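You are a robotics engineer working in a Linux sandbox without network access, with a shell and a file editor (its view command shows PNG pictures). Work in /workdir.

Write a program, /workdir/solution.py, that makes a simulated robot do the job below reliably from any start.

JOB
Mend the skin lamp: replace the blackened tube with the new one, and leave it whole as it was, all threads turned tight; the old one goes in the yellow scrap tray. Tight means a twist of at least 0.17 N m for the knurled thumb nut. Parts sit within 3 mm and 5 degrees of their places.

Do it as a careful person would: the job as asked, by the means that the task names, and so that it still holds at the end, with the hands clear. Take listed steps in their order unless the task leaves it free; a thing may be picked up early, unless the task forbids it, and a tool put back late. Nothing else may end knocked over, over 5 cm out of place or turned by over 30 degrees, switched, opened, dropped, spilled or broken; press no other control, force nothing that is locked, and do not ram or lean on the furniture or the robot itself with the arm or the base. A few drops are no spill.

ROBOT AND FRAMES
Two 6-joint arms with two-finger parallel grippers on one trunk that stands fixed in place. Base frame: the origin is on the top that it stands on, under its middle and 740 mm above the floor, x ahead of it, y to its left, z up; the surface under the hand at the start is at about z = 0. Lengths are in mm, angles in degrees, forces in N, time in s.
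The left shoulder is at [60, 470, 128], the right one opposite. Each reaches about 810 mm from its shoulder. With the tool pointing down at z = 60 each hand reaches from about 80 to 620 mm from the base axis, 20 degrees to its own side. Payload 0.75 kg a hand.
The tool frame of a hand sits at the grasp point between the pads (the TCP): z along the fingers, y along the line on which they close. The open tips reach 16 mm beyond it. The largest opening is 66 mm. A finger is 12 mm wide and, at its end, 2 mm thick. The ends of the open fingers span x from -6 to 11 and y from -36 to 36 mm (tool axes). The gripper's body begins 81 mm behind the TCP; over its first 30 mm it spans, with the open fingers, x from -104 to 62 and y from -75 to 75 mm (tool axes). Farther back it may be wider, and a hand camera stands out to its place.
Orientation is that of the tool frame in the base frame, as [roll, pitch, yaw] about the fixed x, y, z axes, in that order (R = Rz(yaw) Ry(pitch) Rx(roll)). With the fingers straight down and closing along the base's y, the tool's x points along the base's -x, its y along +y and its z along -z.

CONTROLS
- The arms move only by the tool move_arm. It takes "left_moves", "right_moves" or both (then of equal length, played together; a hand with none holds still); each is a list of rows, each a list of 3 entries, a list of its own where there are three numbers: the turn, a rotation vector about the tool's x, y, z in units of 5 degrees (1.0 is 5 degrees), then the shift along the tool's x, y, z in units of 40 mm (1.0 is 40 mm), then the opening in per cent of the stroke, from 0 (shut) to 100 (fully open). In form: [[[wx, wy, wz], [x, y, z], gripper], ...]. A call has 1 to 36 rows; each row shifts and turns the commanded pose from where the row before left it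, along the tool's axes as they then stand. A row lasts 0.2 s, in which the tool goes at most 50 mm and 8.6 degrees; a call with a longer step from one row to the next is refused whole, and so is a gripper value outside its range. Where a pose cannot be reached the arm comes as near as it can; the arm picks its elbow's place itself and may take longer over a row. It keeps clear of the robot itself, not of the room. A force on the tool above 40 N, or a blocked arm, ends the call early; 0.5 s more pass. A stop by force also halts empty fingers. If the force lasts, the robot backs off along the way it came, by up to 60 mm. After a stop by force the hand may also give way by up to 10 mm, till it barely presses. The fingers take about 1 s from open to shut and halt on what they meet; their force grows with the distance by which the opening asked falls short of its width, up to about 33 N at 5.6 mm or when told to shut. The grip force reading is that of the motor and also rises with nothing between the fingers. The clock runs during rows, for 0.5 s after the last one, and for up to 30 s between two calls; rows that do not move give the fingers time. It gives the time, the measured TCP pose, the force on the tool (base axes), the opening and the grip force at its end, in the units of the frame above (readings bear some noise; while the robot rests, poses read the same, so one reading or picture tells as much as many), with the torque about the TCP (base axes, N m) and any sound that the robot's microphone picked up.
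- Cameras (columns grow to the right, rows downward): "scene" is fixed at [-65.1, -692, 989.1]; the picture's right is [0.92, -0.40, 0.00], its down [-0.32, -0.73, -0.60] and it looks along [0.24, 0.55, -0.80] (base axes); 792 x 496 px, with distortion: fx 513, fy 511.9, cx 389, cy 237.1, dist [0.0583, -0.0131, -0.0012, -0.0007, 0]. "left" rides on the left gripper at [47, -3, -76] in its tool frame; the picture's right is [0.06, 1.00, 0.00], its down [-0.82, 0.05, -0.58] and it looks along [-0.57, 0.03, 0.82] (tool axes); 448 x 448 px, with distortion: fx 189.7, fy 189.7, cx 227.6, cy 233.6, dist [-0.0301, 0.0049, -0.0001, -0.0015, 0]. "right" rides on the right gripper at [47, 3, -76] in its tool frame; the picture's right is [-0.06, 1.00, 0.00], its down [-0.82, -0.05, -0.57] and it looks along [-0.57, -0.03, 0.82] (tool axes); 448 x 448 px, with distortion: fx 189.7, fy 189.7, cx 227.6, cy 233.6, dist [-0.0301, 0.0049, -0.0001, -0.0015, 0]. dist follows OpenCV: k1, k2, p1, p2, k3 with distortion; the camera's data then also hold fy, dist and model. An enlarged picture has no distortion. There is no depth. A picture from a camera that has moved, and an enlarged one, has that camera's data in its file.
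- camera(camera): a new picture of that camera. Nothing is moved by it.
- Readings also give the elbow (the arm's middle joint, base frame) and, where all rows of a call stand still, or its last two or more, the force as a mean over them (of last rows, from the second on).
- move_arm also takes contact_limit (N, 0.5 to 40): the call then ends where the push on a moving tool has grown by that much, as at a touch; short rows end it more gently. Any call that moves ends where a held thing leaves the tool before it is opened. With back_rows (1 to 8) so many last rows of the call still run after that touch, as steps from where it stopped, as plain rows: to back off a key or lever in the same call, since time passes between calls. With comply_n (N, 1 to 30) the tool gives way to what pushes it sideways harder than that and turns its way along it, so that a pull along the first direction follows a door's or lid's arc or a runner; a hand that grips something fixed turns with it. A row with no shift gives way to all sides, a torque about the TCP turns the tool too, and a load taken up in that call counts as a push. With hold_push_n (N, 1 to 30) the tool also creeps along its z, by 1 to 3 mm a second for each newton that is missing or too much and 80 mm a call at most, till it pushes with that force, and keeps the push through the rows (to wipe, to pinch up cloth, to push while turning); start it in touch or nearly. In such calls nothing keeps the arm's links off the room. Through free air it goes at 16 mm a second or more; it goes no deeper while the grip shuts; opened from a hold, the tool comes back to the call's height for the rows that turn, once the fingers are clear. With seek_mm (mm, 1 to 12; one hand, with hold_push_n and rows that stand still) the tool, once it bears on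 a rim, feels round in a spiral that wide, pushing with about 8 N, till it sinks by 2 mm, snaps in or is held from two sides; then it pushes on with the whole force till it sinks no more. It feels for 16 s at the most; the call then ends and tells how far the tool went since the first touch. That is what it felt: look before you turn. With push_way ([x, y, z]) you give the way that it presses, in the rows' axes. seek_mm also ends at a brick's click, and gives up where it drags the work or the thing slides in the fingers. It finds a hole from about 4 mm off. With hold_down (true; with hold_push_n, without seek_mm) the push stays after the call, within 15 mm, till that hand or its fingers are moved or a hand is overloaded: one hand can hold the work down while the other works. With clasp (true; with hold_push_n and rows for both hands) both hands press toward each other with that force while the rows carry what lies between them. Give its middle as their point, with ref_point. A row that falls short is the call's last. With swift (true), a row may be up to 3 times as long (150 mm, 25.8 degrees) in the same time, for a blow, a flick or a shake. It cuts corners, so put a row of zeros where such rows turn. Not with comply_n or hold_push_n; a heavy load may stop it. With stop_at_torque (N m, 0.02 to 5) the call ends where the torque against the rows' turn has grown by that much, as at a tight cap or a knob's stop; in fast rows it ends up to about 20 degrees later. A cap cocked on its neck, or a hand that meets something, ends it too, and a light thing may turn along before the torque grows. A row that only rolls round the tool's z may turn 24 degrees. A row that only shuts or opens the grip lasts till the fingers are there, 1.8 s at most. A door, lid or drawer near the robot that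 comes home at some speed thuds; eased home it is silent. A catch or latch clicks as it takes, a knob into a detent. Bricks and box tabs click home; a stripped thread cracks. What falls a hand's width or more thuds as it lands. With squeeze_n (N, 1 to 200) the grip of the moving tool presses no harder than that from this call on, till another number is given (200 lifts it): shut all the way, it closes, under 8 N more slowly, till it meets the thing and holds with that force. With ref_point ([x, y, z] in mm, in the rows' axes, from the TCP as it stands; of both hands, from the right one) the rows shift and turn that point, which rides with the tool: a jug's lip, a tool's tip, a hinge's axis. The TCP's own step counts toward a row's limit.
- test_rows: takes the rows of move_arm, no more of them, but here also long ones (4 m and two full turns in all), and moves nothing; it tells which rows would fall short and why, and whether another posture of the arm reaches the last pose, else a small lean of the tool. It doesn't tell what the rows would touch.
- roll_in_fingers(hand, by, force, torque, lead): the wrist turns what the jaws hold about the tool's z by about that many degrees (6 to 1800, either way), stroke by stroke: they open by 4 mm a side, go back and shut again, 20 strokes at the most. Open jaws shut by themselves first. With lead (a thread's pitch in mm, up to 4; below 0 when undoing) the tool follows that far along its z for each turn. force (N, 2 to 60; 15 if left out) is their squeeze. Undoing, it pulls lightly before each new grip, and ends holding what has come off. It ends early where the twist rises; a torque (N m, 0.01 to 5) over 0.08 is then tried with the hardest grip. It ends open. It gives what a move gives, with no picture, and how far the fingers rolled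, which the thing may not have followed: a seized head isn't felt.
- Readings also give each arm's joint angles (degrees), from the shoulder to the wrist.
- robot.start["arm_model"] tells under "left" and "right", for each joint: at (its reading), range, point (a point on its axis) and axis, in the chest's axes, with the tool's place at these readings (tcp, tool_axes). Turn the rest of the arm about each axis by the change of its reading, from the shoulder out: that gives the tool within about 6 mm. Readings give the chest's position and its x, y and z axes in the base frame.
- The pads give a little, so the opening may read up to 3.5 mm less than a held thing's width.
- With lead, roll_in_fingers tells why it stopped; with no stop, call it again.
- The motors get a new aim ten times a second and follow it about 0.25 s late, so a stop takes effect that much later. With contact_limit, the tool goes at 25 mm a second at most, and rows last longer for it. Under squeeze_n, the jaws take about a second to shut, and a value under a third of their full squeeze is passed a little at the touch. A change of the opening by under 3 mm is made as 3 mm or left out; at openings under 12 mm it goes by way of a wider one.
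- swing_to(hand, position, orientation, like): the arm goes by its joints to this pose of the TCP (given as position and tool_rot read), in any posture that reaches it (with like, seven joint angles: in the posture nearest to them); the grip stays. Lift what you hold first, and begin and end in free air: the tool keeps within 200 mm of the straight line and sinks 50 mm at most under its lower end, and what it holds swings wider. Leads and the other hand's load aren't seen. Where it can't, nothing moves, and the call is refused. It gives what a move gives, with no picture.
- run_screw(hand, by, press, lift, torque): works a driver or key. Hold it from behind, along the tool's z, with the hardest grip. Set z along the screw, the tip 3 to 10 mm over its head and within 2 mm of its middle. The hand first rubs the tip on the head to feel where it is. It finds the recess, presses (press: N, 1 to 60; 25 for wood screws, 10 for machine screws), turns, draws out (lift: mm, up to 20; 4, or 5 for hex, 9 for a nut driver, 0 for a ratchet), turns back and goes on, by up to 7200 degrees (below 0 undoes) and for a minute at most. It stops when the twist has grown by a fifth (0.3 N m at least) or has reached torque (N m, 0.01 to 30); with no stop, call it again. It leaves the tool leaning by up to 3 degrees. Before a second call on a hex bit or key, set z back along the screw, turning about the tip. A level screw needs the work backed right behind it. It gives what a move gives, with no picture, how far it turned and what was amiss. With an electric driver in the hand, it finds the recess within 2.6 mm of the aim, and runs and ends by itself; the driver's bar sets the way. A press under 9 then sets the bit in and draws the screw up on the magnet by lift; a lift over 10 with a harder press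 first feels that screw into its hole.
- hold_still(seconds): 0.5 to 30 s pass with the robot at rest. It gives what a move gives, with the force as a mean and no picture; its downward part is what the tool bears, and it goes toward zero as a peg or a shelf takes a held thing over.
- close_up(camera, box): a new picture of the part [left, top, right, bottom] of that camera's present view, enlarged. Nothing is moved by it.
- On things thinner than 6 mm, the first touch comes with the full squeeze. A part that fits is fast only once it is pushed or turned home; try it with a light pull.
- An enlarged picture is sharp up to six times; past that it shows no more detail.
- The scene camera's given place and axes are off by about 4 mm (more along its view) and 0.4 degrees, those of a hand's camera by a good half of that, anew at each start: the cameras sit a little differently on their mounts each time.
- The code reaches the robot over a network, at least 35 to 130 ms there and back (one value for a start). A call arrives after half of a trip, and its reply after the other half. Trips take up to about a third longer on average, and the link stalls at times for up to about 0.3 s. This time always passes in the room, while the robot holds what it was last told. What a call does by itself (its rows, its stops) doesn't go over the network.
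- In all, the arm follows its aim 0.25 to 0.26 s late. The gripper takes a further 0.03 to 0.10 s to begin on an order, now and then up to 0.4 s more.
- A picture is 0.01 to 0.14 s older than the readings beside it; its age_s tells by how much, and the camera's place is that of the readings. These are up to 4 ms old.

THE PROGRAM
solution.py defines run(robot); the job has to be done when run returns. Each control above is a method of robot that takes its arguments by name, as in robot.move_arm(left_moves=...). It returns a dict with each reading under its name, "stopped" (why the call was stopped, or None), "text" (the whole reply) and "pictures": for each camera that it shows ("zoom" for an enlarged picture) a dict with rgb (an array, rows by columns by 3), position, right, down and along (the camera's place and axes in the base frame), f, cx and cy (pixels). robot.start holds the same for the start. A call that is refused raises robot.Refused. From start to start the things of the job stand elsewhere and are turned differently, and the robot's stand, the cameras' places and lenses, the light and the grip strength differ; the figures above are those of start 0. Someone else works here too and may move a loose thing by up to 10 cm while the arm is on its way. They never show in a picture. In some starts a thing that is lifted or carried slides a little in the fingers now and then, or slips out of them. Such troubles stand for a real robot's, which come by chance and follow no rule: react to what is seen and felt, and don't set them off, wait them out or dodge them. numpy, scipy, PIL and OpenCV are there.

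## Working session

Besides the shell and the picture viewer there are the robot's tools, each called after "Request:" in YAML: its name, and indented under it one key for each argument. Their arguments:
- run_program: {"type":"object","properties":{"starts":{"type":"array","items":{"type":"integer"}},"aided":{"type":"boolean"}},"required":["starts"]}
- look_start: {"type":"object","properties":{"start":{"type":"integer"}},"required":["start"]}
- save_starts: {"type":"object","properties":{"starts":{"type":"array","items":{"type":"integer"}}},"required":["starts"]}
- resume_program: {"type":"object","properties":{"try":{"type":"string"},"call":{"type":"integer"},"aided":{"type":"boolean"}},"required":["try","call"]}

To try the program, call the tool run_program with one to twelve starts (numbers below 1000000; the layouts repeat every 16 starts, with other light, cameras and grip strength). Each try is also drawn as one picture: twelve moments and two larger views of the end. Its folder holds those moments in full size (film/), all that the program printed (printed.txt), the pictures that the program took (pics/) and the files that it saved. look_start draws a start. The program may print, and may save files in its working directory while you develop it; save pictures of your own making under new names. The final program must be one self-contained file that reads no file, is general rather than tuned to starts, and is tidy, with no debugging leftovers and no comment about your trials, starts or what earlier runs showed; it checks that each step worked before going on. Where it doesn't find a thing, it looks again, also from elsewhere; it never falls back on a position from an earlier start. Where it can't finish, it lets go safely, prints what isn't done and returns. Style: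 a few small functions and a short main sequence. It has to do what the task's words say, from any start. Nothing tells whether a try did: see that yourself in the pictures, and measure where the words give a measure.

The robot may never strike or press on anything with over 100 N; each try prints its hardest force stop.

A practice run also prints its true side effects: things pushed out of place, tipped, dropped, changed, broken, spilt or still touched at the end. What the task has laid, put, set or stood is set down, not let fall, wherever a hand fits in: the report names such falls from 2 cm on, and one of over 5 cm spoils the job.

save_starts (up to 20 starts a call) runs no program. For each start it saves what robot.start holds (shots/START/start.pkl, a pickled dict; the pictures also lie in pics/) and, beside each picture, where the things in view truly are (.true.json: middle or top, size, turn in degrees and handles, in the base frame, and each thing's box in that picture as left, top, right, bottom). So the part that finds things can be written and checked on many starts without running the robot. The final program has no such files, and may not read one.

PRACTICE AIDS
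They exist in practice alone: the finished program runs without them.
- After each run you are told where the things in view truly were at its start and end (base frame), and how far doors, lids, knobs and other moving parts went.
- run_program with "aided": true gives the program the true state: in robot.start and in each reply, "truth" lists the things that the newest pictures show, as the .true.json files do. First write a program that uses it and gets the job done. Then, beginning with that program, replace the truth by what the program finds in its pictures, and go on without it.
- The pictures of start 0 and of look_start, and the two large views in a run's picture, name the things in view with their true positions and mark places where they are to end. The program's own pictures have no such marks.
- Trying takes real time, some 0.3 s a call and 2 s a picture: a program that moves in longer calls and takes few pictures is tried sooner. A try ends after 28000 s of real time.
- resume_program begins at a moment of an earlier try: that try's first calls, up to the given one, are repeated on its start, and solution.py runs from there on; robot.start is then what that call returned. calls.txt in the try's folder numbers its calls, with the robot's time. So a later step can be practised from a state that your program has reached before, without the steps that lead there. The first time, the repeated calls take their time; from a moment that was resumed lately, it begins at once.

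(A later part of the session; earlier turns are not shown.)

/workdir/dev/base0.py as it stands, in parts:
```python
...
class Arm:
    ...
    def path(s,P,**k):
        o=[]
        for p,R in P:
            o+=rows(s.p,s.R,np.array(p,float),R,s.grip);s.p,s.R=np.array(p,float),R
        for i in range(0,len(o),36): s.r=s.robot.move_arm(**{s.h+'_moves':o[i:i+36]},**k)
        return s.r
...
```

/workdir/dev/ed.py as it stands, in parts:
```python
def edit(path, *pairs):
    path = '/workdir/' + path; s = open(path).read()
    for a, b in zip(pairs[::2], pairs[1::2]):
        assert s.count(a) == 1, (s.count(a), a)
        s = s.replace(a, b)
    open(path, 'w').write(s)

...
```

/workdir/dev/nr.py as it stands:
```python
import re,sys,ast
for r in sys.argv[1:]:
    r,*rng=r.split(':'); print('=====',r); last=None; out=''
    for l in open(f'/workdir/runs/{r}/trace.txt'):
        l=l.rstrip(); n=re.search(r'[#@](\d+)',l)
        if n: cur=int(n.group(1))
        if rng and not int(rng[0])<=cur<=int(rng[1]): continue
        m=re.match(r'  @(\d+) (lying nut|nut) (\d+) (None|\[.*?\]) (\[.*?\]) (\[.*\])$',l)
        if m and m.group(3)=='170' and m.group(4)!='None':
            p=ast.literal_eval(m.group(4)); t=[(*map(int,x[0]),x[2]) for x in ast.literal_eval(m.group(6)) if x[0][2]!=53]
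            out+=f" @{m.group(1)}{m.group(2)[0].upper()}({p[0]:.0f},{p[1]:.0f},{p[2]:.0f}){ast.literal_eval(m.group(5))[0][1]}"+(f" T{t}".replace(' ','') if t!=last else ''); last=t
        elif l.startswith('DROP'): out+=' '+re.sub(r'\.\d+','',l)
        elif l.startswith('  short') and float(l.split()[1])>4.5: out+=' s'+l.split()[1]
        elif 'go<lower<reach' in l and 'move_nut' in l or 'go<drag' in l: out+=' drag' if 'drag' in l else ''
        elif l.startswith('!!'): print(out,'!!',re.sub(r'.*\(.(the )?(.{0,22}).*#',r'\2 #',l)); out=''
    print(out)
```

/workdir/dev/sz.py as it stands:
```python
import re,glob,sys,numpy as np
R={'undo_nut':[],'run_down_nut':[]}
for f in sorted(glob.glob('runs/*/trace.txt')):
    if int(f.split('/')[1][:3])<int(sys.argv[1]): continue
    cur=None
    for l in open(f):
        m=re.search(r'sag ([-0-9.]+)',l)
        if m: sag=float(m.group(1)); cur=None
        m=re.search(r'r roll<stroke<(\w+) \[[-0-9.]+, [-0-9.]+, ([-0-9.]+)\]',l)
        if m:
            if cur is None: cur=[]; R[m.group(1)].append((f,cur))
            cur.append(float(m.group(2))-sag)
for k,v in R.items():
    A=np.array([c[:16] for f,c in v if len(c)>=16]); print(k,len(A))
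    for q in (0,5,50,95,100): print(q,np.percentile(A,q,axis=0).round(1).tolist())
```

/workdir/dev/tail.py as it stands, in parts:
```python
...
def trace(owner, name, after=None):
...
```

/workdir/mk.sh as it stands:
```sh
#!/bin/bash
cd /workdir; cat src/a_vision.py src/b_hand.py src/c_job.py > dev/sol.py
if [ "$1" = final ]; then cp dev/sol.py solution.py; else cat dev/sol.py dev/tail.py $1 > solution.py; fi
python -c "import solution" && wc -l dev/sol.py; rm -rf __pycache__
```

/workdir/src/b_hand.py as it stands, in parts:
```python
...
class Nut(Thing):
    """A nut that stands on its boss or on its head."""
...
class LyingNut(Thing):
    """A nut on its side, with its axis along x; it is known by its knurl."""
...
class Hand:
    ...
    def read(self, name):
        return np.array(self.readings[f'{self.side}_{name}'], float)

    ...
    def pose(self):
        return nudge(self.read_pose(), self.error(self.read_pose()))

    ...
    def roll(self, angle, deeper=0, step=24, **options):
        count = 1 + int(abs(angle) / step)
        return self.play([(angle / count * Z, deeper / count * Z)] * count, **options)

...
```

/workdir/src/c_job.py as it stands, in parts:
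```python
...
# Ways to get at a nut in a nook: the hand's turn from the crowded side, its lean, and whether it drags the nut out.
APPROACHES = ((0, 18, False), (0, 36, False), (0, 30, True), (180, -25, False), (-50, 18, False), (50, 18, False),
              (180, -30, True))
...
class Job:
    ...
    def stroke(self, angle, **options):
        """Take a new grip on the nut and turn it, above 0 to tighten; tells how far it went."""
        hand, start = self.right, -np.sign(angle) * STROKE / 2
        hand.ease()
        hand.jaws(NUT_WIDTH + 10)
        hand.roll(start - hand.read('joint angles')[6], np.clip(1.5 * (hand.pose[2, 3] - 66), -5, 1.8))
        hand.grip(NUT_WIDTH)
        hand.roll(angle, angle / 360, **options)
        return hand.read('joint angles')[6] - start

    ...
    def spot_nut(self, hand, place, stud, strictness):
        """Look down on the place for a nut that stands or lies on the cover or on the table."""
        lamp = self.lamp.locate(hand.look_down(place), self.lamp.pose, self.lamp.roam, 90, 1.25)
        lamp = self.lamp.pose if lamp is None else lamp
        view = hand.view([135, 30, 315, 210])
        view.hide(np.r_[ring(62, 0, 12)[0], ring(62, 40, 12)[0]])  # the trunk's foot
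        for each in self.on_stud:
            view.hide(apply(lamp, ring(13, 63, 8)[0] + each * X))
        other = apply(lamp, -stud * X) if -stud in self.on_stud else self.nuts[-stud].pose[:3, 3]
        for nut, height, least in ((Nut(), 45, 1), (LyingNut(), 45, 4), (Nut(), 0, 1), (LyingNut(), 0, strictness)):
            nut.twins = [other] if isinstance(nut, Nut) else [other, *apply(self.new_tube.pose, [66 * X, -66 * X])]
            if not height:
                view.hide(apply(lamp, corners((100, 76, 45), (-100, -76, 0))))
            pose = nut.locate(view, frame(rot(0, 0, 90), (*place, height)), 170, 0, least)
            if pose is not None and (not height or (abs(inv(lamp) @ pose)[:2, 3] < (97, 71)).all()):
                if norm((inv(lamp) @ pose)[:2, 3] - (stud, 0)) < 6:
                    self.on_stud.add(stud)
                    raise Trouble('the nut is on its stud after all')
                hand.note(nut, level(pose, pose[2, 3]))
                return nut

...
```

```bash
cd /workdir && cat src/a_vision.py; ls runs | tail -30
```

```text
"""Mend the skin lamp: nuts off, cover off, change the blackened tube, cover on, nuts tight.

Things are found by fitting models of their edges to the pictures. The hands lie some way
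off their readings, so each one is lined up by its own camera just above its goal.
Poses are 4 x 4 matrices, in mm and degrees. The lamp's frame lies on the table under the
middle of the cover, with x along the tubes; the cover shares it while it is in place.
"""
from collections import namedtuple
from contextlib import suppress
from functools import lru_cache
from itertools import product

import cv2
import numpy as np
from numpy.linalg import inv, norm
from scipy.ndimage import gaussian_filter as blur, grey_closing, grey_opening
from scipy.spatial.transform import Rotation

X, Y, Z = np.eye(3)


# ---------------------------------------------------------------- geometry

def rot(*vector):
    return Rotation.from_rotvec(vector, degrees=True).as_matrix()


def rotvec(R):
    return Rotation.from_matrix(R[:3, :3]).as_rotvec(degrees=True)


def frame(R, place=(0, 0, 0)):
    T = np.eye(4)
    T[:3, :3], T[:3, 3] = R[:3, :3], place
    return T


def shift(*way):
    return frame(np.eye(3), way)


def apply(T, points):
    return np.asarray(points, float) @ T[:3, :3].T + T[:3, 3]


def unit(v):
    return v / (norm(v, axis=-1, keepdims=True) + 1e-12)


def wrap(angle, period=360):
    return (angle + period / 2) % period - period / 2


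def bearing(v):
    return np.degrees(np.arctan2(v[1], v[0]))


def gap(A, B):
    """The shift and the turn that take pose B to pose A."""
    return np.r_[A[:3, 3] - B[:3, 3], rotvec(A @ inv(B))]


def nudge(T, change):
    return frame(rot(*change[3:]) @ T[:3, :3], T[:3, 3] + change[:3])


def level(T, height):
    return frame(rot(0, 0, bearing(T[:3, 0])), (T[0, 3], T[1, 3], height))


def down(heading, place=(0, 0, 0), lean=0):
    """A tool pose with the fingers down, the camera facing the heading, the wrist leaning back."""
    return frame(rot(0, 0, heading) @ np.diag([-1., 1, -1]) @ rot(0, -lean, 0), place)


def corners(low, high):
    return np.array(list(product(*zip(low, high))), float)


# ---------------------------------------------------------------- edge models
# A model gives the edges that show from an eye. Across an edge the named map of the picture,
# times gain, falls from inside to outside; on mirroring metal it may go either way.

Edges = namedtuple('Edges', 'points along outward map gain either', defaults=[False])


def outline(boxes, step=3):
    """Points and normals on the straight sides of boxes (x, y, half x, half y, corner)."""
    rows = []
    for (x, y, hx, hy, corner), side in product(boxes, (1, -1)):
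        xs, ys = (np.linspace(corner - h, h - corner, int(2 * (h - corner) / step) + 2) for h in (hx, hy))
        rows += [(x + t, y + side * hy, 0, side) for t in xs] + [(x + side * hx, y + t, side, 0) for t in ys]
    return np.array(rows, float)


def silhouette(shape, bottom, top, eye, behind=()):
    """The edges of an upright prism, but for those hidden behind the given blocks."""
    outward = np.c_[shape[:, 2:], np.zeros(len(shape))]
    facing = ((eye[:2] - shape[:, :2]) * shape[:, 2:]).sum(1) > 0
    points = np.c_[shape[:, :2], np.where(facing, bottom, top)]
    for block in behind:
        cuts = (np.array(block)[:, None] - points) / (eye - points + 1e-9)
        free = np.maximum(cuts.min(0).max(1), 0) >= cuts.max(0).min(1)
        points, outward = points[free], outward[free]
    return points, np.cross(outward, Z), outward


def ring(radius, height, count):
    outward = np.array([rot(0, 0, 360 * i / count) @ X for i in range(count)])
    return radius * outward + height * Z, np.cross(outward, Z), outward


RIM, INNER_RIM = outline([(0, 0, 100, 76, 10)]), outline([(0, 0, 97, 73, 10)])
HOOD, LENS, TRAY = outline([(0, 0, 50, 24, 7)]), outline([(0, 0, 47, 21, 2)], 2), outline([(0, 0, 95, 45, 10)])
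WINDOWS = outline([(x, y, 19.5, 12.75, 2) for x in (-43, 0, 43) for y in (-50, 50)]) * [1, 1, -1, -1]
CRADLES = outline([(x, y, 10.6, 12, 1.5) for x in (-69, 69) for y in (-50, 50)], 1.5)


def cover_edges(eye):
    hood = [((-51, -25, 45.1), (51, 25, 66))]
    return [Edges(*silhouette(RIM, 22, 45, eye, hood), 'purple', 1),
            Edges(*silhouette(WINDOWS, 42, 45, eye, hood), 'vivid', .8),
            Edges(*silhouette(HOOD, 45, 65, eye), 'vivid', -.8)]


def lens_edges(eye):
    return [Edges(*silhouette(LENS, 14, 14, eye), 'light', -2.5)]


def body_edges(eye):
    tubes = [((-74, y - 8, 22), (74, y + 8, 35.9)) for y in (-50, 50)]
    closed_sides = CRADLES[CRADLES[:, 0] * CRADLES[:, 2] >= 0]
    return lens_edges(eye) + [Edges(*silhouette(closed_sides, 14, 36.5, eye, tubes), 'light', -1),
                              Edges(*silhouette(RIM, 22, 22, eye), 'light', 3),
                              Edges(*silhouette(INNER_RIM, 22, 22, eye), 'light', -3)]


def tray_edges(eye):
    return [Edges(*silhouette(TRAY, 2, 28, eye), 'warm', 3)]


def nut_edges(eye):
    return [Edges(*ring(radius, 16, 40), 'light', 4, True) for radius in (3.35, 11.95)]


def tube_edges(eye, stretch=np.linspace(-57, 57, 40), gain=4):
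    """A stretch of the glass's sides, and its borders with the caps; the tube lies along x."""
    toward, rim = unit(eye * [0, 1, 1]), np.arccos(8 / max(norm(eye[1:]), 9))
    sides, ends = (np.outer(np.cos(rim * part), toward) + np.outer(np.sin(rim * part), np.cross(X, toward))
                   for part in (np.repeat([1, -1], len(stretch)), np.tile(np.linspace(-.7, .7, 12), 2)))
    axial = np.outer(np.repeat([1, -1], 12), X)
    return [Edges(np.outer(np.tile(stretch, 2), X) + 8 * sides, np.tile(X, (len(sides), 1)), sides, 'light', gain),
            Edges(59 * axial + 8 * ends, np.cross(X, ends), axial, 'light', gain)]


def old_tube_edges(eye):
    blackened = np.linspace(36, 57, 14)
    return tube_edges(eye, np.r_[blackened, -blackened], -4) + tube_edges(eye, np.linspace(-20, 20, 12))[:1]


def finger_edges(opening):
    heel, toe, outer = np.array([(-2.1, 0, 16), (7.9, 0, 16), (7.9, 1.43, 16)])
    lines = ((heel, (-14.28, 4, -40), 20, (-1, -1, 0)), (toe, heel - toe, 10, (0, -1, 1)),
             (outer, (6.06, 12.6, -30), 20, (1, 0, 0)))
    rows = [np.array([start + np.array(run) * (i + 1) / (count + 1) + opening / 2 * Y, run, out]) * [1, side, 1]
            for side in (1, -1) for start, run, count, out in lines for i in range(count)]
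    points, along, outward = np.array(rows).transpose(1, 0, 2)
    return [Edges(points, unit(along), outward, 'light', -1.5)]


# ---------------------------------------------------------------- vision

class View:
    """A picture, its maps less the camera's colour cast, the camera's pose and the pixels that aren't to be used."""

    def __init__(self, picture, cast=0):
        self.rgb = cv2.GaussianBlur(picture['rgb'].astype(np.float32), (0, 0), .7)
        axes = np.array([picture['right'], picture['down'], picture['along']]).T
        self.pose = frame(Rotation.from_matrix(axes).as_matrix(), picture['position'])
        self.focus = np.array([picture['f'], picture.get('fy', picture['f'])])
        self.centre = np.array([picture['cx'], picture['cy']]) - .5
        self.distortion = picture.get('dist', [0] * 5)
        r, g, b = cv2.split(self.rgb)
        warm = (g - b) / (g + b + 12) - cast
        self.maps = dict(light=np.log((r + g + b) / 3 + 15), warm=warm, purple=np.clip(-15 * warm - .45, 0, 1),
                         vivid=np.log(np.maximum(-warm * (g + b + 12), 5)))
        self.blind = np.ones(r.shape, np.uint8)
        self.blind[4:-4, 4:-4] = 0

    def pixels(self, points):
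        x, y, z = np.moveaxis(apply(inv(self.pose), points), -1, 0)
        x, y = x / np.maximum(z, 1), y / np.maximum(z, 1)
        k1, k2, p1, p2, _ = self.distortion
        r = np.minimum(x * x + y * y, 4)
        bend = 1 + k1 * r + k2 * r * r + 2 * np.clip(p1 * y + p2 * x, -.01, .01)
        return np.stack([x * bend + p2 * r, y * bend + p1 * r], -1) * self.focus + self.centre

    def hide(self, points):
        cv2.fillConvexPoly(self.blind, cv2.convexHull(np.clip(self.pixels(points), -9999, 9999).astype(np.int32)), 1)


def sample(image, pixels):
    grid = np.clip(pixels, -9999, 9999).astype(np.float32).reshape(len(pixels), -1, 2)
    values = cv2.remap(image, grid[..., 0], grid[..., 1], cv2.INTER_LINEAR, borderMode=cv2.BORDER_REPLICATE)
    return values.reshape(pixels.shape[:-1] + image.shape[2:])


def plane(middle, cells, cell, height):
    x, y = np.mgrid[-cells:cells + 1, -cells:cells + 1] * cell
    return np.dstack([middle[0] + x, middle[1] + y, np.full(x.shape, height)])


def match_edges(view, pose, edges, reach):
    """For each model point: the nearby edge's pixel and normal, if it is found, if it is in view."""
    at, ahead, out = (view.pixels(apply(pose, edges.points + .1 * d)) for d in (0, edges.along, edges.outward))
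    normal = unit((ahead - at)[:, ::-1] * [1, -1])
    normal *= np.sign(((out - at) * normal).sum(1))[:, None]
    shown = sample(view.blind, at) == 0
    offsets = np.arange(-reach - 2, reach + 2.1, .5)
    line = edges.gain * sample(view.maps[edges.map], at[:, None] + normal[:, None] * offsets[:, None])
    fall, offsets = (line[:, :-8] + line[:, 2:-6] - line[:, 6:-2] - line[:, 8:]) / 2, offsets[4:-4]
    fall, each = abs(fall) if edges.either else fall, np.arange(len(at))
    best = (fall * (1 - .5 * (offsets / reach) ** 2)).argmax(1)
    at, found = at + normal * offsets[best, None], shown & (fall[each, best] > .4)
    # The steepest change of colour gives the edge to a fraction of a pixel.
    offsets = np.arange(-3.5, 3.6, .5)
    colour = sample(view.rgb, at[:, None] + normal[:, None] * offsets[:, None])
    slope = ((colour[:, 3:] - colour[:, :-3]) * unit(colour[:, -3] - colour[:, 2])[:, None]).sum(2)
    peak = slope[:, 1:-1].argmax(1) + 1
    a, b, c = (slope[each, peak + i] for i in (-1, 0, 1))
    at = at + normal * (offsets[peak] + .75 + .5 * np.clip((a - c) / (2 * (a - 2 * b + c) - 1e-6), -1, 1))[:, None]
    return at, normal, found & (b >= a) & (b >= c) & (sample(view.blind, at) == 0), shown


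Fit = namedtuple('Fit', 'pose count share')


def fit(view, model, guess, slack):
    """Pull a model onto the picture; slack tells how far off each of the guess's six values may be."""
    pose, stiffness = guess, 1 / np.square(slack, dtype=float)
    for reach in (12, 6, 3, 2, 2):
        groups = [edges for edges in model(apply(inv(pose), view.pose[:3, 3])) if len(edges.points)]
        at, normal, found, shown = map(np.concatenate, zip(*[match_edges(view, pose, e, reach) for e in groups]))
        points, at, normal = np.concatenate([e.points for e in groups])[found], at[found], normal[found]
        for scale in np.maximum(reach / np.arange(1, 6), .5):
            placed = apply(pose, points)
            pixels = view.pixels(placed)
            miss = ((at - pixels) * normal).sum(1)
            slope = np.stack([((view.pixels(placed + .01 * d) - pixels) * normal).sum(1) / .01 for d in (X, Y, Z)], 1)
            slope = np.c_[slope, np.radians(np.cross(placed - pose[:3, 3], slope))]
            weighted = slope.T * .5 / (scale + miss ** 2 / scale) ** 2
            pose = nudge(pose, np.linalg.solve(weighted @ slope + np.diag(stiffness),
                                               weighted @ miss - stiffness * gap(pose, guess)))
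    count = (abs(miss) < .8).sum()
    return Fit(pose, count, count / max(shown.sum(), 1))


def search(view, model, guess, radius, turns, cell, count=4):
    """The poses, shifted and turned on the table from the guess, that lie best on edges."""
    cell = max(cell, .7 * norm(guess[:3, 3] - view.pose[:3, 3]) / view.focus[0])
    size = max(norm(edges.points, axis=1).max() for edges in model(1000 * Z))
    span, margin = int(radius / cell), int(size / cell) + 2

    @lru_cache(None)
    def field(name, gain, either, height):
        pixels = view.pixels(plane(guess[:3, 3], span + margin, cell, height))
        flat = cv2.GaussianBlur(-3 * gain * sample(view.maps[name], pixels), (0, 0), .6)
        fall = np.gradient(flat, axis=0) + 1j * np.gradient(flat, axis=1)
        usable = cv2.dilate(sample(view.blind, pixels), None) == 0
        return ((usable * fall / np.hypot(abs(fall), .6)) ** (1 + either)).astype(np.complex64)

    poses, scores = [nudge(guess, np.r_[0, 0, 0, 0, 0, turn]) for turn in turns], []
    for pose in poses:
        groups, score = model(apply(inv(pose), view.pose[:3, 3])), 0
        skip = 1 + sum(len(edges.points) for edges in groups) // 200 * 2
        for edges in groups:
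            for point, out in zip(edges.points[::skip] @ pose[:3, :3].T, edges.outward[::skip] @ pose[:3, :3].T):
                i, j = margin + np.round(point[:2] / cell).astype(int)
                near = field(*edges[3:], pose[2, 3] + 4 * round(point[2] / 4))[i:i + 2 * span + 1, j:j + 2 * span + 1]
                score = score + (near * complex(out[0], -out[1]) ** (1 + edges.either)).real
        scores.append(score)
    scores, found, apart = np.array(scores), [], 1 + margin // 6
    for _ in range(count):
        turn, i, j = np.unravel_index(scores.argmax(), scores.shape)
        found.append(shift((i - span) * cell, (j - span) * cell, 0) @ poses[turn])
        scores[:, max(i - apart, 0):i + apart + 1, max(j - apart, 0):j + apart + 1] = -np.inf
    return found


def knurl_score(view, points):
    """How much each point of a half-millimetre grid looks like a lone grey patch of stripes, and their bearing."""
    pixels = view.pixels(points)
    light, warm, blind = (sample(image, pixels) for image in (view.maps['light'], view.maps['warm'], view.blind))
    light = np.exp(light - np.percentile(light, 60))
    ripple = grey_opening((grey_closing(light, 7) - grey_opening(light, 7)) * (blind == 0), 3)
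    striped, fine = ripple ** 2 / (ripple ** 2 + .08 ** 2), blur(light, 1.2) - blur(light, 3)
    fall = np.gradient(fine, axis=0) + 1j * np.gradient(fine, axis=1)
    grain = blur((striped * fall / np.hypot(abs(fall), .01)) ** 2, 9)
    print_around = blur(1.5 * striped + .7 * np.maximum(light - 1, 0), 36)
    return blur(striped - 3 * abs(warm), 10) - print_around, np.degrees(np.angle(-grain)) / 2
036_start34
036_start36
036_start37
037_start37
038_start37
038_start38
038_start39
038_start40
038_start41
038_start42
038_start43
038_start44
038_start45
038_start46
039_start33
039_start34
039_start37
039_start39
039_start40
039_start43
039_start45
039_start47
040_start33
040_start35
040_start37
040_start39
040_start41
040_start45
040_start47
040_start48
```

```bash
cd /workdir && cat dev/ed.py && python - <<'E'
import sys; sys.path.insert(0,'dev')
from ed import *
edit('src/c_job.py', """        hand.roll(start - hand.read('joint angles')[6], np.clip(1.5 * (hand.pose[2, 3] - 66), -5, 1.8))
""", """        hand.roll(0, np.clip(1.5 * (hand.pose[2, 3] - 66), -4, 1.8))
        hand.roll(start - hand.read('joint angles')[6])
""")
E
grep -n "66" src_v2/c_job.py src_v3/c_job.py; python dev/sz.py 40; ./mk.sh final; python dev/nr.py 040_start45 040_start47 040_start33 | cut -c1-200 | head -120
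```

```text
def edit(path, *pairs):
    path = '/workdir/' + path; s = open(path).read()
    for a, b in zip(pairs[::2], pairs[1::2]):
        assert s.count(a) == 1, (s.count(a), a)
        s = s.replace(a, b)
    open(path, 'w').write(s)

def between(path,a,b,new):
    path='/workdir/'+path; s=open(path).read(); i=s.index(a); j=s.index(b,i); open(path,'w').write(s[:i]+new+s[j:])
src_v2/c_job.py:116:    def straddle_nut(self, stud, ahead=0, height=66):
src_v2/c_job.py:134:        hand.roll(start - hand.read('joint angles')[6], np.clip(hand.pose[2, 3] - 66, -1.8, 1.8))
src_v3/c_job.py:142:    def straddle_nut(self, stud, ahead=0, height=66):
src_v3/c_job.py:160:        hand.roll(start - hand.read('joint angles')[6], np.clip(hand.pose[2, 3] - 66, -1.8, 1.8))
src_v3/c_job.py:192:            nut.twins = [other] if x else [other, *apply(self.new_tube.pose, [66 * X, -66 * X])]
undo_nut 15
0 [64.3, 63.5, 63.2, 63.9, 64.6, 65.7, 65.8, 66.2, 66.5, 66.9, 67.0, 67.5, 67.5, 67.9, 67.4, 67.8]
5 [64.4, 63.6, 63.6, 64.4, 64.8, 65.8, 65.9, 66.4, 66.6, 67.0, 67.1, 67.6, 67.5, 67.9, 67.8, 68.1]
50 [65.1, 64.6, 64.6, 65.3, 65.6, 66.6, 66.8, 67.3, 67.2, 67.6, 67.7, 68.2, 68.2, 68.5, 68.4, 68.9]
95 [66.7, 66.0, 66.0, 66.5, 66.7, 67.3, 67.6, 68.1, 68.3, 68.6, 68.7, 69.2, 69.0, 69.6, 69.6, 70.2]
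100 [66.8, 66.4, 66.4, 66.9, 67.0, 67.7, 68.2, 68.6, 68.7, 69.2, 69.4, 69.8, 69.7, 69.9, 70.2, 70.4]
run_down_nut 11
0 [62.1, 61.4, 60.5, 60.5, 61.4, 61.8, 62.9, 64.4, 65.3, 65.3, 65.6, 65.6, 65.6, 65.4, 65.4, 65.3]
5 [62.6, 61.9, 61.4, 61.2, 62.6, 62.9, 64.0, 64.8, 65.4, 65.4, 65.6, 65.7, 65.7, 65.6, 65.6, 65.4]
50 [64.1, 63.4, 62.9, 63.3, 65.1, 65.1, 65.7, 65.8, 66.4, 66.3, 66.2, 66.1, 66.3, 66.1, 66.2, 66.0]
95 [66.6, 65.6, 65.8, 65.2, 67.1, 67.2, 67.4, 67.3, 67.6, 67.2, 67.1, 66.9, 66.9, 66.8, 66.8, 66.6]
100 [66.7, 65.9, 65.9, 65.3, 67.5, 67.7, 67.8, 67.6, 67.6, 67.3, 67.1, 67.0, 67.1, 66.9, 66.8, 66.7]
1143 dev/sol.py
===== 040_start45
 DROP nut [ 191  -257    92] !! nut slipped out of the #157
 !! nut isn't on its stud" #171
 @182N(175,-251,43)0.38T[(189,21,8,0),(190,-262,8,0)] @182N(186,-254,-1)0.89 s15.2 !! something is in the wa #196
 @206N(184,-255,42)0.38 @206N(189,-254,0)1.0 !! right arm can't get th #224
 !! right arm can't get th #227
 !! right arm can't get th #228
 !! right arm can't get th #231
 !! right arm can't get th #232
 !! right arm can't get th #235
 !! right arm can't get th #236
 !! right arm can't get th #239
 !! ight hand): the arm wa #240
 !! right arm can't get th #242
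 !! right arm can't get th #244
 !! right arm can't get th #246
 !! right arm can't get th #248
 !! right arm can't get th #251
 !! right arm can't get th #254
 !! right arm can't get th #257
 !! right arm can't get th #260
 !! right arm can't get th #263
 !! right arm can't get th #266
 !! right arm can't get th #269
 !! right arm can't get th #272
 !! right arm can't get th #275
 !! right arm can't get th #278
 !! right arm can't get th #281
 !! right arm can't get th #284

===== 040_start47
 DROP nut [156   0  96] !! nut slipped out of the #88
 !! nut isn't on its stud" #102
 @136L(69,-16,45)0.21T[] @136L(62,-18,0)0.26 s42.9 !! something is in the wa #150
 @184L(62,-18,0)0.23 s42.6 !! something is in the wa #200
 @235L(69,-16,45)0.2 @235L(62,-18,0)0.24 drag @253L(63,-18,45)0.2 @253L(61,-17,0)0.22 !! right arm can't get th #265
 @299L(69,-18,45)0.27 @299L(62,-20,0)0.29 s13.5 !! something is in the wa #311
 !! right arm can't get th #315
 @347L(69,-18,45)0.28 @347L(62,-19,0)0.29 drag @367L(63,-19,45)0.24 @367L(62,-18,0)0.24 !! right arm can't get th #378
 @412L(69,-18,45)0.28 @412L(62,-20,0)0.28 !! right arm can't get th #434
 !! right arm can't get th #437
 @457N(298,-740,43)0.46 @457N(307,-743,1)0.75 @492L(302,-741,45)0.36T[(310,-739,12,90)] @492L(308,-741,0)0.36 @516N(306,-736,-3)0.76T[(308,-732,8,0)] s8.9 !! nut isn't tight yet",) #736
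 DROP nut [ 174  -252    90] !! nut slipped out of the #767
 !! nut isn't on its stud" #776
 @811N(112,-78,45)0.39T[(329,-331,12,90)] !! nut isn't where it was #816
 @825N(196,-195,46)0.42 !! nut isn't where it was #831
 @866N(112,-79,44)0.39 !! nut isn't where it was #871
 @906N(111,-79,46)0.42 !! nut isn't where it was #912
 @1031N(534,726,46)0.51 @1095N(556,404,0)0.46 !! nut isn't where it was #1103
 @1138N(112,-79,45)0.38 !! nut isn't where it was #1143
 @1198N(555,406,-0)0.43 !! he readings are from a #1202
 @1240N(556,438,47)0.51 @1304N(556,438,47)0.51 @1319N(555,407,1)0.49 !! nut isn't where it was #1327
 @1367N(556,438,48)0.55 @1382N(555,406,1)0.46 !! nut isn't where it was #1390
 @1430N(557,438,49)0.54 @1494N(556,438,48)0.54 @1558N(556,438,48)0.53 !! nut can't be found",)  #1585

===== 040_start33
 DROP nut [162 -30.   96] !! nut slipped out of the #109
 !! nut isn't on its stud" #121
 @131N(99,-31,2)1.0T[(91,-18,8,0)] s9.0 !! something is in the wa #145
 @155N(101,-31,3)1.0 !! left arm can't get the #165
 @175N(102,-30,2)1.0 drag @193N(101,-30,1)0.97T[(90,-18,8,0)] s18.1 !! something is in the wa #207
 @217N(100,-31,2)1.0 !! left arm can't get the #227
 @237N(100,-30,1)1.0 drag @255N(92,-28,42)0.38T[(89,-21,8,0)] @255N(100,-32,0)0.95 s17.1 !! something is in the wa #271
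 @281N(99,-33,1)1.0 !! left arm can't get the #291
 @301N(99,-33,1)0.97 s9.7 !! something is in the wa #314
 @324N(99,-34,2)1.0 s6.9 @355N(204,-4,-1)0.86T[(197,7,8,0)] @378N(296,-689,-3)0.81T[(289,-701,8,0)] s6.8 DROP nut [190    4   42] !! nut slipped out of the #520
 !! nut isn't on its stud" #532
 @540N(189,4,-1)0.8T[(183,13,8,0),(215,-290,8,0)] !! nut isn't where it was #550
 @558N(256,-51,-0)0.9T[(247,-42,8,0),(215,-290,8,0)] @587N(288,-687,-3)0.82T[(281,-699,8,0),(215,-290,8,0)] s6.9
```

```bash
cd /workdir && cat dev/tv.sh; sh dev/tv.sh 040_start45 182 242 330 | cut -c1-330
```

```text
#!/bin/bash
# tv.sh run from to [width]
awk -v a=$2 -v b=$3 '{ if (match($0,/[#@][0-9]+/)) n=substr($0,RSTART+1,RLENGTH-1)+0; if (n>=a && n<=b) print }' /workdir/runs/$1/trace.txt | grep -vE "go<settle|roll<jaws<(line_up|stroke|reach|release)|roll<stroke|rise<ease|nut_heading" | sed -E "s/\.0([],)])/\1/g; s/\{'contact_limit': ([0-9]+)\}/L\1/; s/the force on the tool changed/T/; s/ Mz [-0-9.]+//; s/^  (#[0-9]+) [0-9.]+/\1/; s/held \[0, 0, 0, 0, 0, 0\]//; s/tilt \[[^]]*\]//; s/, /,/g; s/  +/ /g; /travel|rise/s/ J .* w / w /" | cut -c1-${4:-150}
 @182 nut 170 [174.7,-250.7,43.4,0,0.1,90] [(30,0.38)] [([189,21,8],-149,0),([190,-262,8],-153,0)]
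 @182 lying nut 170 None [(0,0.07),(0,0.04)] [([189,21,8],-149,0),([190,-262,8],-153,0)]
 @182 nut 170 [186.5,-254.2,-1.1,-0,0.1,90] [(71,0.89)] [([189,21,8],-149,0),([190,-262,8],-153,0)]
#184 l go<travel<slipping [299.7,470.3,320.1] w 66.0 
#186 r go<travel<slipping [187.5,-252.4,187.3] w 66.0 
#187 r go<travel<slipping [188.3,-252.9,103.7] w 66.0 
 @188 nut 20 [190.5,-260.5,-0.6,0,0.1,140] [(80,1)] [([189,21,8],-149,0),([190,-262,8],-153,0)]
 @191 nut 20 [190.5,-261.3,-0.4,-0.1,0.2,140] [(80,1)] [([189,21,8],-149,0),([190,-262,8],-153,0)]
 lined nut [ 0.27 1.06 -0.21 0.18 0.16 -0.08] sag -1.2 
#193 r go<lower<reach [192.4,-260.6,39.6] J -110.1 F [4.9,3.5,-2] w 37.9 L6 row 13 T 
#194 r go<lower<reach [191.8,-261.6,36.2] J -110.4 F [3.2,2.5,-1.8] w 37.9 L8 row 4 T 
#195 r go<lower<reach [191.9,-262,33.8] J -111.2 F [0.6,0.4,-0.9] w 37.9 L11 row 5 T 
#196 r go<lower<reach [192.1,-262,33] J -111.2 F [-1,0.1,-2.5] w 38.0 L12 row 3 T 
 short 15.2 [ 1.47 -0.64 15.19 0.06 0.01 -0.17]
!! TROUBLE ('something is in the way of the fingers',) #196
#197 l go<travel<slipping [299.6,470.2,320.1] w 66.0 
#199 r go<rise<release [190.4,-263.7,93.7] w 53.0 
== take_off_nut [-87] #199
== nut_spot [-87] #199
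#200 r go<travel<slipping [184.3,-285.3,321.3] w 66.0 
== pick_nut [-87] #201
== stand_up_nut [-87] #201
== find_nut [-87] #201
== clear_hands [] #201
#202 l go<travel<slipping [299.4,470.6,320.1] w 66.0 
#203 r go<travel<slipping [298.1,-470.1,318.5] w 66.0 
== spot_nut [-87,4] #203
#204 r go<travel<slipping [187.8,-255.2,317.2] w 66.0 
 @205 lamp 110 [132.2,-125.3,0.4,-0.1,0.2,92.2] [(451,0.8),(263,0.46)] [([135,-202,28],-88,0)]
 @206 nut 170 [184.3,-255,42.4,-0,0,90] [(30,0.38)] [([189,21,8],-149,0),([190,-262,8],-153,0)]
 @206 lying nut 170 None [(0,0.07),(0,0.03)] [([189,21,8],-149,0),([190,-262,8],-153,0)]
 @206 nut 170 [188.8,-254.4,0.5,-0,0,90] [(80,1)] [([189,21,8],-149,0),([190,-262,8],-153,0)]
#208 l go<travel<slipping [300,469.4,319.1] w 66.0 
#210 r go<travel<slipping [194,-254.9,230.3] w 66.0 
#211 r go<travel<slipping [195.6,-252.4,103.7] w 66.0 
 @212 nut 20 [189.9,-263,-2.9,-0.3,0.4,155] [(80,1)] [([189,21,8],-149,0),([190,-262,8],-153,0)]
 @214 nut 20 [189.4,-263.9,-3,-0.3,0.8,155] [(80,1)] [([189,21,8],-149,0),([190,-262,8],-153,0)]
 lined nut [-0.48 0.51 0.04 0.35 0.06 0.39] sag -1.2 
#216 r go<lower<reach [194.8,-264.2,13.4] J -144.4 F [3.6,0.9,6.2] w 38.0 L6 
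 short -1.3 [ 2.22 0.91 -1.26 0.25 0.22 0.1 ]
#217 r roll<jaws<move_nut [193.9,-266.3,13] J -143.9 F [3.9,-1.1,10] w 23.9 
#218 r roll<jaws<grip [193.9,-266.3,13] J -143.9 F [5.2,-1.3,9.9] w 23.9 
#219 r go<travel<slipping [296.9,-729.7,91.4] w 23.8 
#220 r go<travel<slipping [297.3,-730,91.5] w 23.8 
#221 r go<set_down<move_nut [302.1,-741.6,52.8] J 23.4 F [2.2,-0.4,4.8] w 23.8 
#222 r go<lower<set_down [298.9,-737.8,14.2] J 162.2 F [0.7,1.4,-3.4] w 23.8 L6 row 19 T 
 short -3.4 [ 1.39 -0.38 -3.42 -0.45 -0.34 0.39]
#224 r go<rise<release [294.8,-736.2,27.3] w 35.8 ["right hand out of reach,approached as far as the arm can: row 5 (row 5: the arm can't take that pose from this posture; short by 3.0 mm and 0.0 degrees)"]
!! TROUBLE ("the right arm can't get there",) #224
#225 l go<travel<slipping [299.9,469.7,318.9] w 66.0 
#227 r go<rise<release [295,-736.5,27.4] w 49.7 ["right hand out of reach,approached as far as the arm can: row 1 (row 1: the arm can't take that pose from this posture; short by 7.0 mm and 0.0 degrees)"]
!! TROUBLE ("the right arm can't get there",) #227
== take_off_nut [-87] #227
== nut_spot [-87] #227
#228 r go<travel<slipping [294.8,-736.1,28.5] w 65.8 ["right hand out of reach,approached as far as the arm can: row 1 (row 1: the arm can't take that pose from this posture; short by 23.0 mm and 0.0 degrees)"]
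!! TROUBLE ("the right arm can't get there",) #228
#229 l go<travel<slipping [299.2,469.9,319] w 66.0 
#231 r go<rise<release [294.7,-736.3,31.7] w 65.8 ["right hand out of reach,approached as far as the arm can: row 2 (row 2: the arm can't take that pose from this posture; short by 3.0 mm and 0.0 degrees)"]
!! TROUBLE ("the right arm can't get there",) #231
== take_off_nut [-87] #231
== nut_spot [-87] #231
#232 r go<travel<slipping [294.5,-736.6,33.1] w 65.8 ["right hand out of reach,approached as far as the arm can: row 1 (row 1: the arm can't take that pose from this posture; short by 28.0 mm and 0.0 degrees)"]
!! TROUBLE ("the right arm can't get there",) #232
#233 l go<travel<slipping [299.4,469.9,319.5] w 66.0 
#235 r go<rise<release [294.7,-736.6,33.3] w 65.8 ["right hand out of reach,approached as far as the arm can: row 1 (row 1: the arm can't take that pose from this posture; short by 4.0 mm and 0.0 degrees)"]
!! TROUBLE ("the right arm can't get there",) #235
== take_off_nut [-87] #235
== nut_spot [-87] #235
#236 r go<travel<slipping [294.4,-736.7,34.4] w 65.8 ["right hand out of reach,approached as far as the arm can: row 1 (row 1: the arm can't take that pose from this posture; short by 29.0 mm and 0.0 degrees)"]
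!! TROUBLE ("the right arm can't get there",) #236
#237 l go<travel<slipping [299.4,469.9,319.5] w 66.0 
#239 r go<rise<release [295.4,-737.4,39.6] w 65.8 ["right hand out of reach,approached as far as the arm can: row 2 (row 2: the arm can't take that pose from this posture; short by 7.0 mm and 0.0 degrees)"]
!! TROUBLE ("the right arm can't get there",) #239
== take_off_nut [-87] #239
== nut_spot [-87] #239
#240 r go<travel<slipping [233.5,-452,273.5] w 65.8 row 30 the arm was blocked; the comma 
!! TROUBLE ('stopped in row 30 (right hand): the arm was blocked; the commanded pose is now the measured one',) #240
#241 l go<travel<slipping [299.6,469.9,319.4] w 66.0 
== take_off_nut [-87] #241
== nut_spot [-87] #241
#242 r go<travel<slipping [241.1,-451.8,271.3] w 65.8 ['right hand out of reach,approached as far as the arm can: row 5 (row 5: joint 4,6 at its end (1 is at the shoulder); short by 24.0 mm and 1.0 degrees)']
!! TROUBLE ("the right arm can't get there",) #242
```

```bash
cd /workdir && cat > dev/ns.py <<'E'
import re,glob,ast,numpy as np
T,F=[],[]
for f in sorted(glob.glob('runs/*/trace.txt')):
    if int(f.split('/')[1][:3])<30: continue
    for l in open(f):
        m=re.match(r'  @(\d+) nut 170 (\[.*?\]) (\[\(.*?\)\]) (.*)',l)
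        if not m: continue
        p=eval(m.group(2)); s=eval(m.group(3)); t=eval(m.group(4))
        d=[(np.hypot(c[0]-p[0],c[1]-p[1]),c[2],tl) for c,y,tl in t]
        ok=any(a<22 and abs(z-8-p[2])<15 and (tl<20 or tl>160) for a,z,tl in d)
        (T if ok else F).append((round(p[2]/45),s[0][1],f[5:16],m.group(1),p[:2]))
for h in (0,1):
    print('true',h,sorted(x[1] for x in T if x[0]==h))
    print('false',h,sorted(x[1] for x in F if x[0]==h))
print([x for x in F if x[0]==0 and x[1]>.56])
E
python dev/ns.py
```

```text
true 0 [0.5, 0.5, 0.51, 0.51, 0.53, 0.53, 0.54, 0.54, 0.55, 0.55, 0.55, 0.55, 0.56, 0.56, 0.57, 0.57, 0.57, 0.57, 0.59, 0.59, 0.6, 0.6, 0.6, 0.6, 0.6, 0.6, 0.6, 0.61, 0.61, 0.61, 0.61, 0.61, 0.62, 0.62, 0.62, 0.64, 0.64, 0.64, 0.64, 0.64, 0.65, 0.65, 0.65, 0.65, 0.66, 0.66, 0.66, 0.66, 0.68, 0.68, 0.68, 0.68, 0.68, 0.7, 0.7, 0.7, 0.7, 0.74, 0.75, 0.75, 0.75, 0.75, 0.76, 0.78, 0.79, 0.79, 0.79, 0.8, 0.8, 0.8, 0.8, 0.81, 0.81, 0.81, 0.81, 0.81, 0.81, 0.81, 0.81, 0.82, 0.82, 0.82, 0.82, 0.82, 0.82, 0.82, 0.82, 0.83, 0.84, 0.84, 0.84, 0.84, 0.84, 0.84, 0.85, 0.85, 0.85, 0.85, 0.85, 0.85, 0.86, 0.86, 0.86, 0.88, 0.88, 0.88, 0.88, 0.89, 0.89, 0.89, 0.89, 0.9, 0.9, 0.9, 0.9, 0.9, 0.91, 0.91, 0.91, 0.92, 0.93, 0.93, 0.94, 0.94, 0.95, 0.95, 0.95, 0.96, 0.96, 0.97, 0.97, 0.97, 0.97, 0.99, 0.99, 0.99, 1.0, 1.0, 1.0, 1.0, 1.0, 1.0, 1.0, 1.0, 1.0, 1.0, 1.0, 1.0, 1.0, 1.0, 1.0, 1.0, 1.0, 1.0, 1.0, 1.0, 1.0, 1.0, 1.0, 1.0]
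false 0 [0.38, 0.39, 0.41, 0.43, 0.46, 0.46, 0.49, 0.49, 0.51, 0.53, 0.53, 0.55, 0.56, 0.57, 0.57, 0.61, 0.61, 0.61, 0.61, 0.62, 0.62, 0.62, 0.64, 0.64, 0.65, 0.65, 0.66, 0.68, 0.7, 0.74, 0.75, 0.76, 1.0]
true 1 []
false 1 [0.38, 0.38, 0.38, 0.38, 0.38, 0.38, 0.38, 0.38, 0.38, 0.39, 0.39, 0.39, 0.39, 0.4, 0.4, 0.4, 0.4, 0.4, 0.41, 0.41, 0.41, 0.42, 0.42, 0.42, 0.42, 0.42, 0.44, 0.44, 0.45, 0.45, 0.45, 0.46, 0.46, 0.46, 0.46, 0.47, 0.47, 0.47, 0.49, 0.49, 0.49, 0.49, 0.5, 0.5, 0.5, 0.51, 0.51, 0.51, 0.51, 0.53, 0.53, 0.53, 0.53, 0.53, 0.53, 0.54, 0.54, 0.54, 0.54, 0.55, 0.55, 0.55, 0.55, 0.56, 0.57, 0.57, 0.58, 0.6, 0.6, 0.6, 0.62, 0.63, 0.64, 0.69, 0.69]
[(0, 0.64, '030_start10', '108', [59.4, 53.6]), (0, 0.61, '030_start10', '138', [303.6, -721.6]), (0, 0.68, '030_start41', '104', [50.5, 73.7]), (0, 0.62, '030_start41', '139', [48.3, 72.0]), (0, 0.57, '033_start55', '345', [221.8, -436.0]), (0, 0.74, '034_start52', '139', [187.1, 11.2]), (0, 0.65, '034_start52', '162', [303.5, -736.5]), (0, 0.65, '035_start40', '425', [301.1, -744.1]), (0, 0.62, '035_start40', '791', [293.5, -743.7]), (0, 0.61, '035_start40', '838', [296.3, -741.5]), (0, 0.64, '035_start40', '876', [294.6, -740.6]), (0, 0.61, '035_start40', '920', [290.7, -740.1]), (0, 0.62, '035_start44', '198', [296.5, -745.1]), (0, 0.76, '039_start34', '175', [54.5, -261.1]), (0, 0.66, '039_start34', '497', [303.6, -734.8]), (0, 1.0, '039_start37', '506', [196.5, -281.2]), (0, 0.61, '039_start40', '418', [182.2, -315.2]), (0, 0.57, '039_start40', '482', [295.6, -744.7]), (0, 0.7, '040_start41', '139', [196.2, 17.4]), (0, 0.75, '040_start47', '457', [307.4, -742.7])]
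```

```bash
cd /workdir && python - <<'E'
import sys; sys.path.insert(0,'dev')
from ed import *
edit('src/c_job.py', "(0, 36, False)", "(0, 28, False)",
"""        for nut, height, least in ((Nut(), 45, 1), (LyingNut(), 45, 4), (Nut(), 0, 1), (LyingNut(), 0, strictness)):
""","""        cases = (Nut(), 45, 1.4), (LyingNut(), 45, 4), (Nut(), 0, 1.4), (LyingNut(), 0, strictness)
        for nut, height, least in cases:
""")
E
cp -r src src_v4; ./mk.sh
```

```text
1144 dev/sol.py
```

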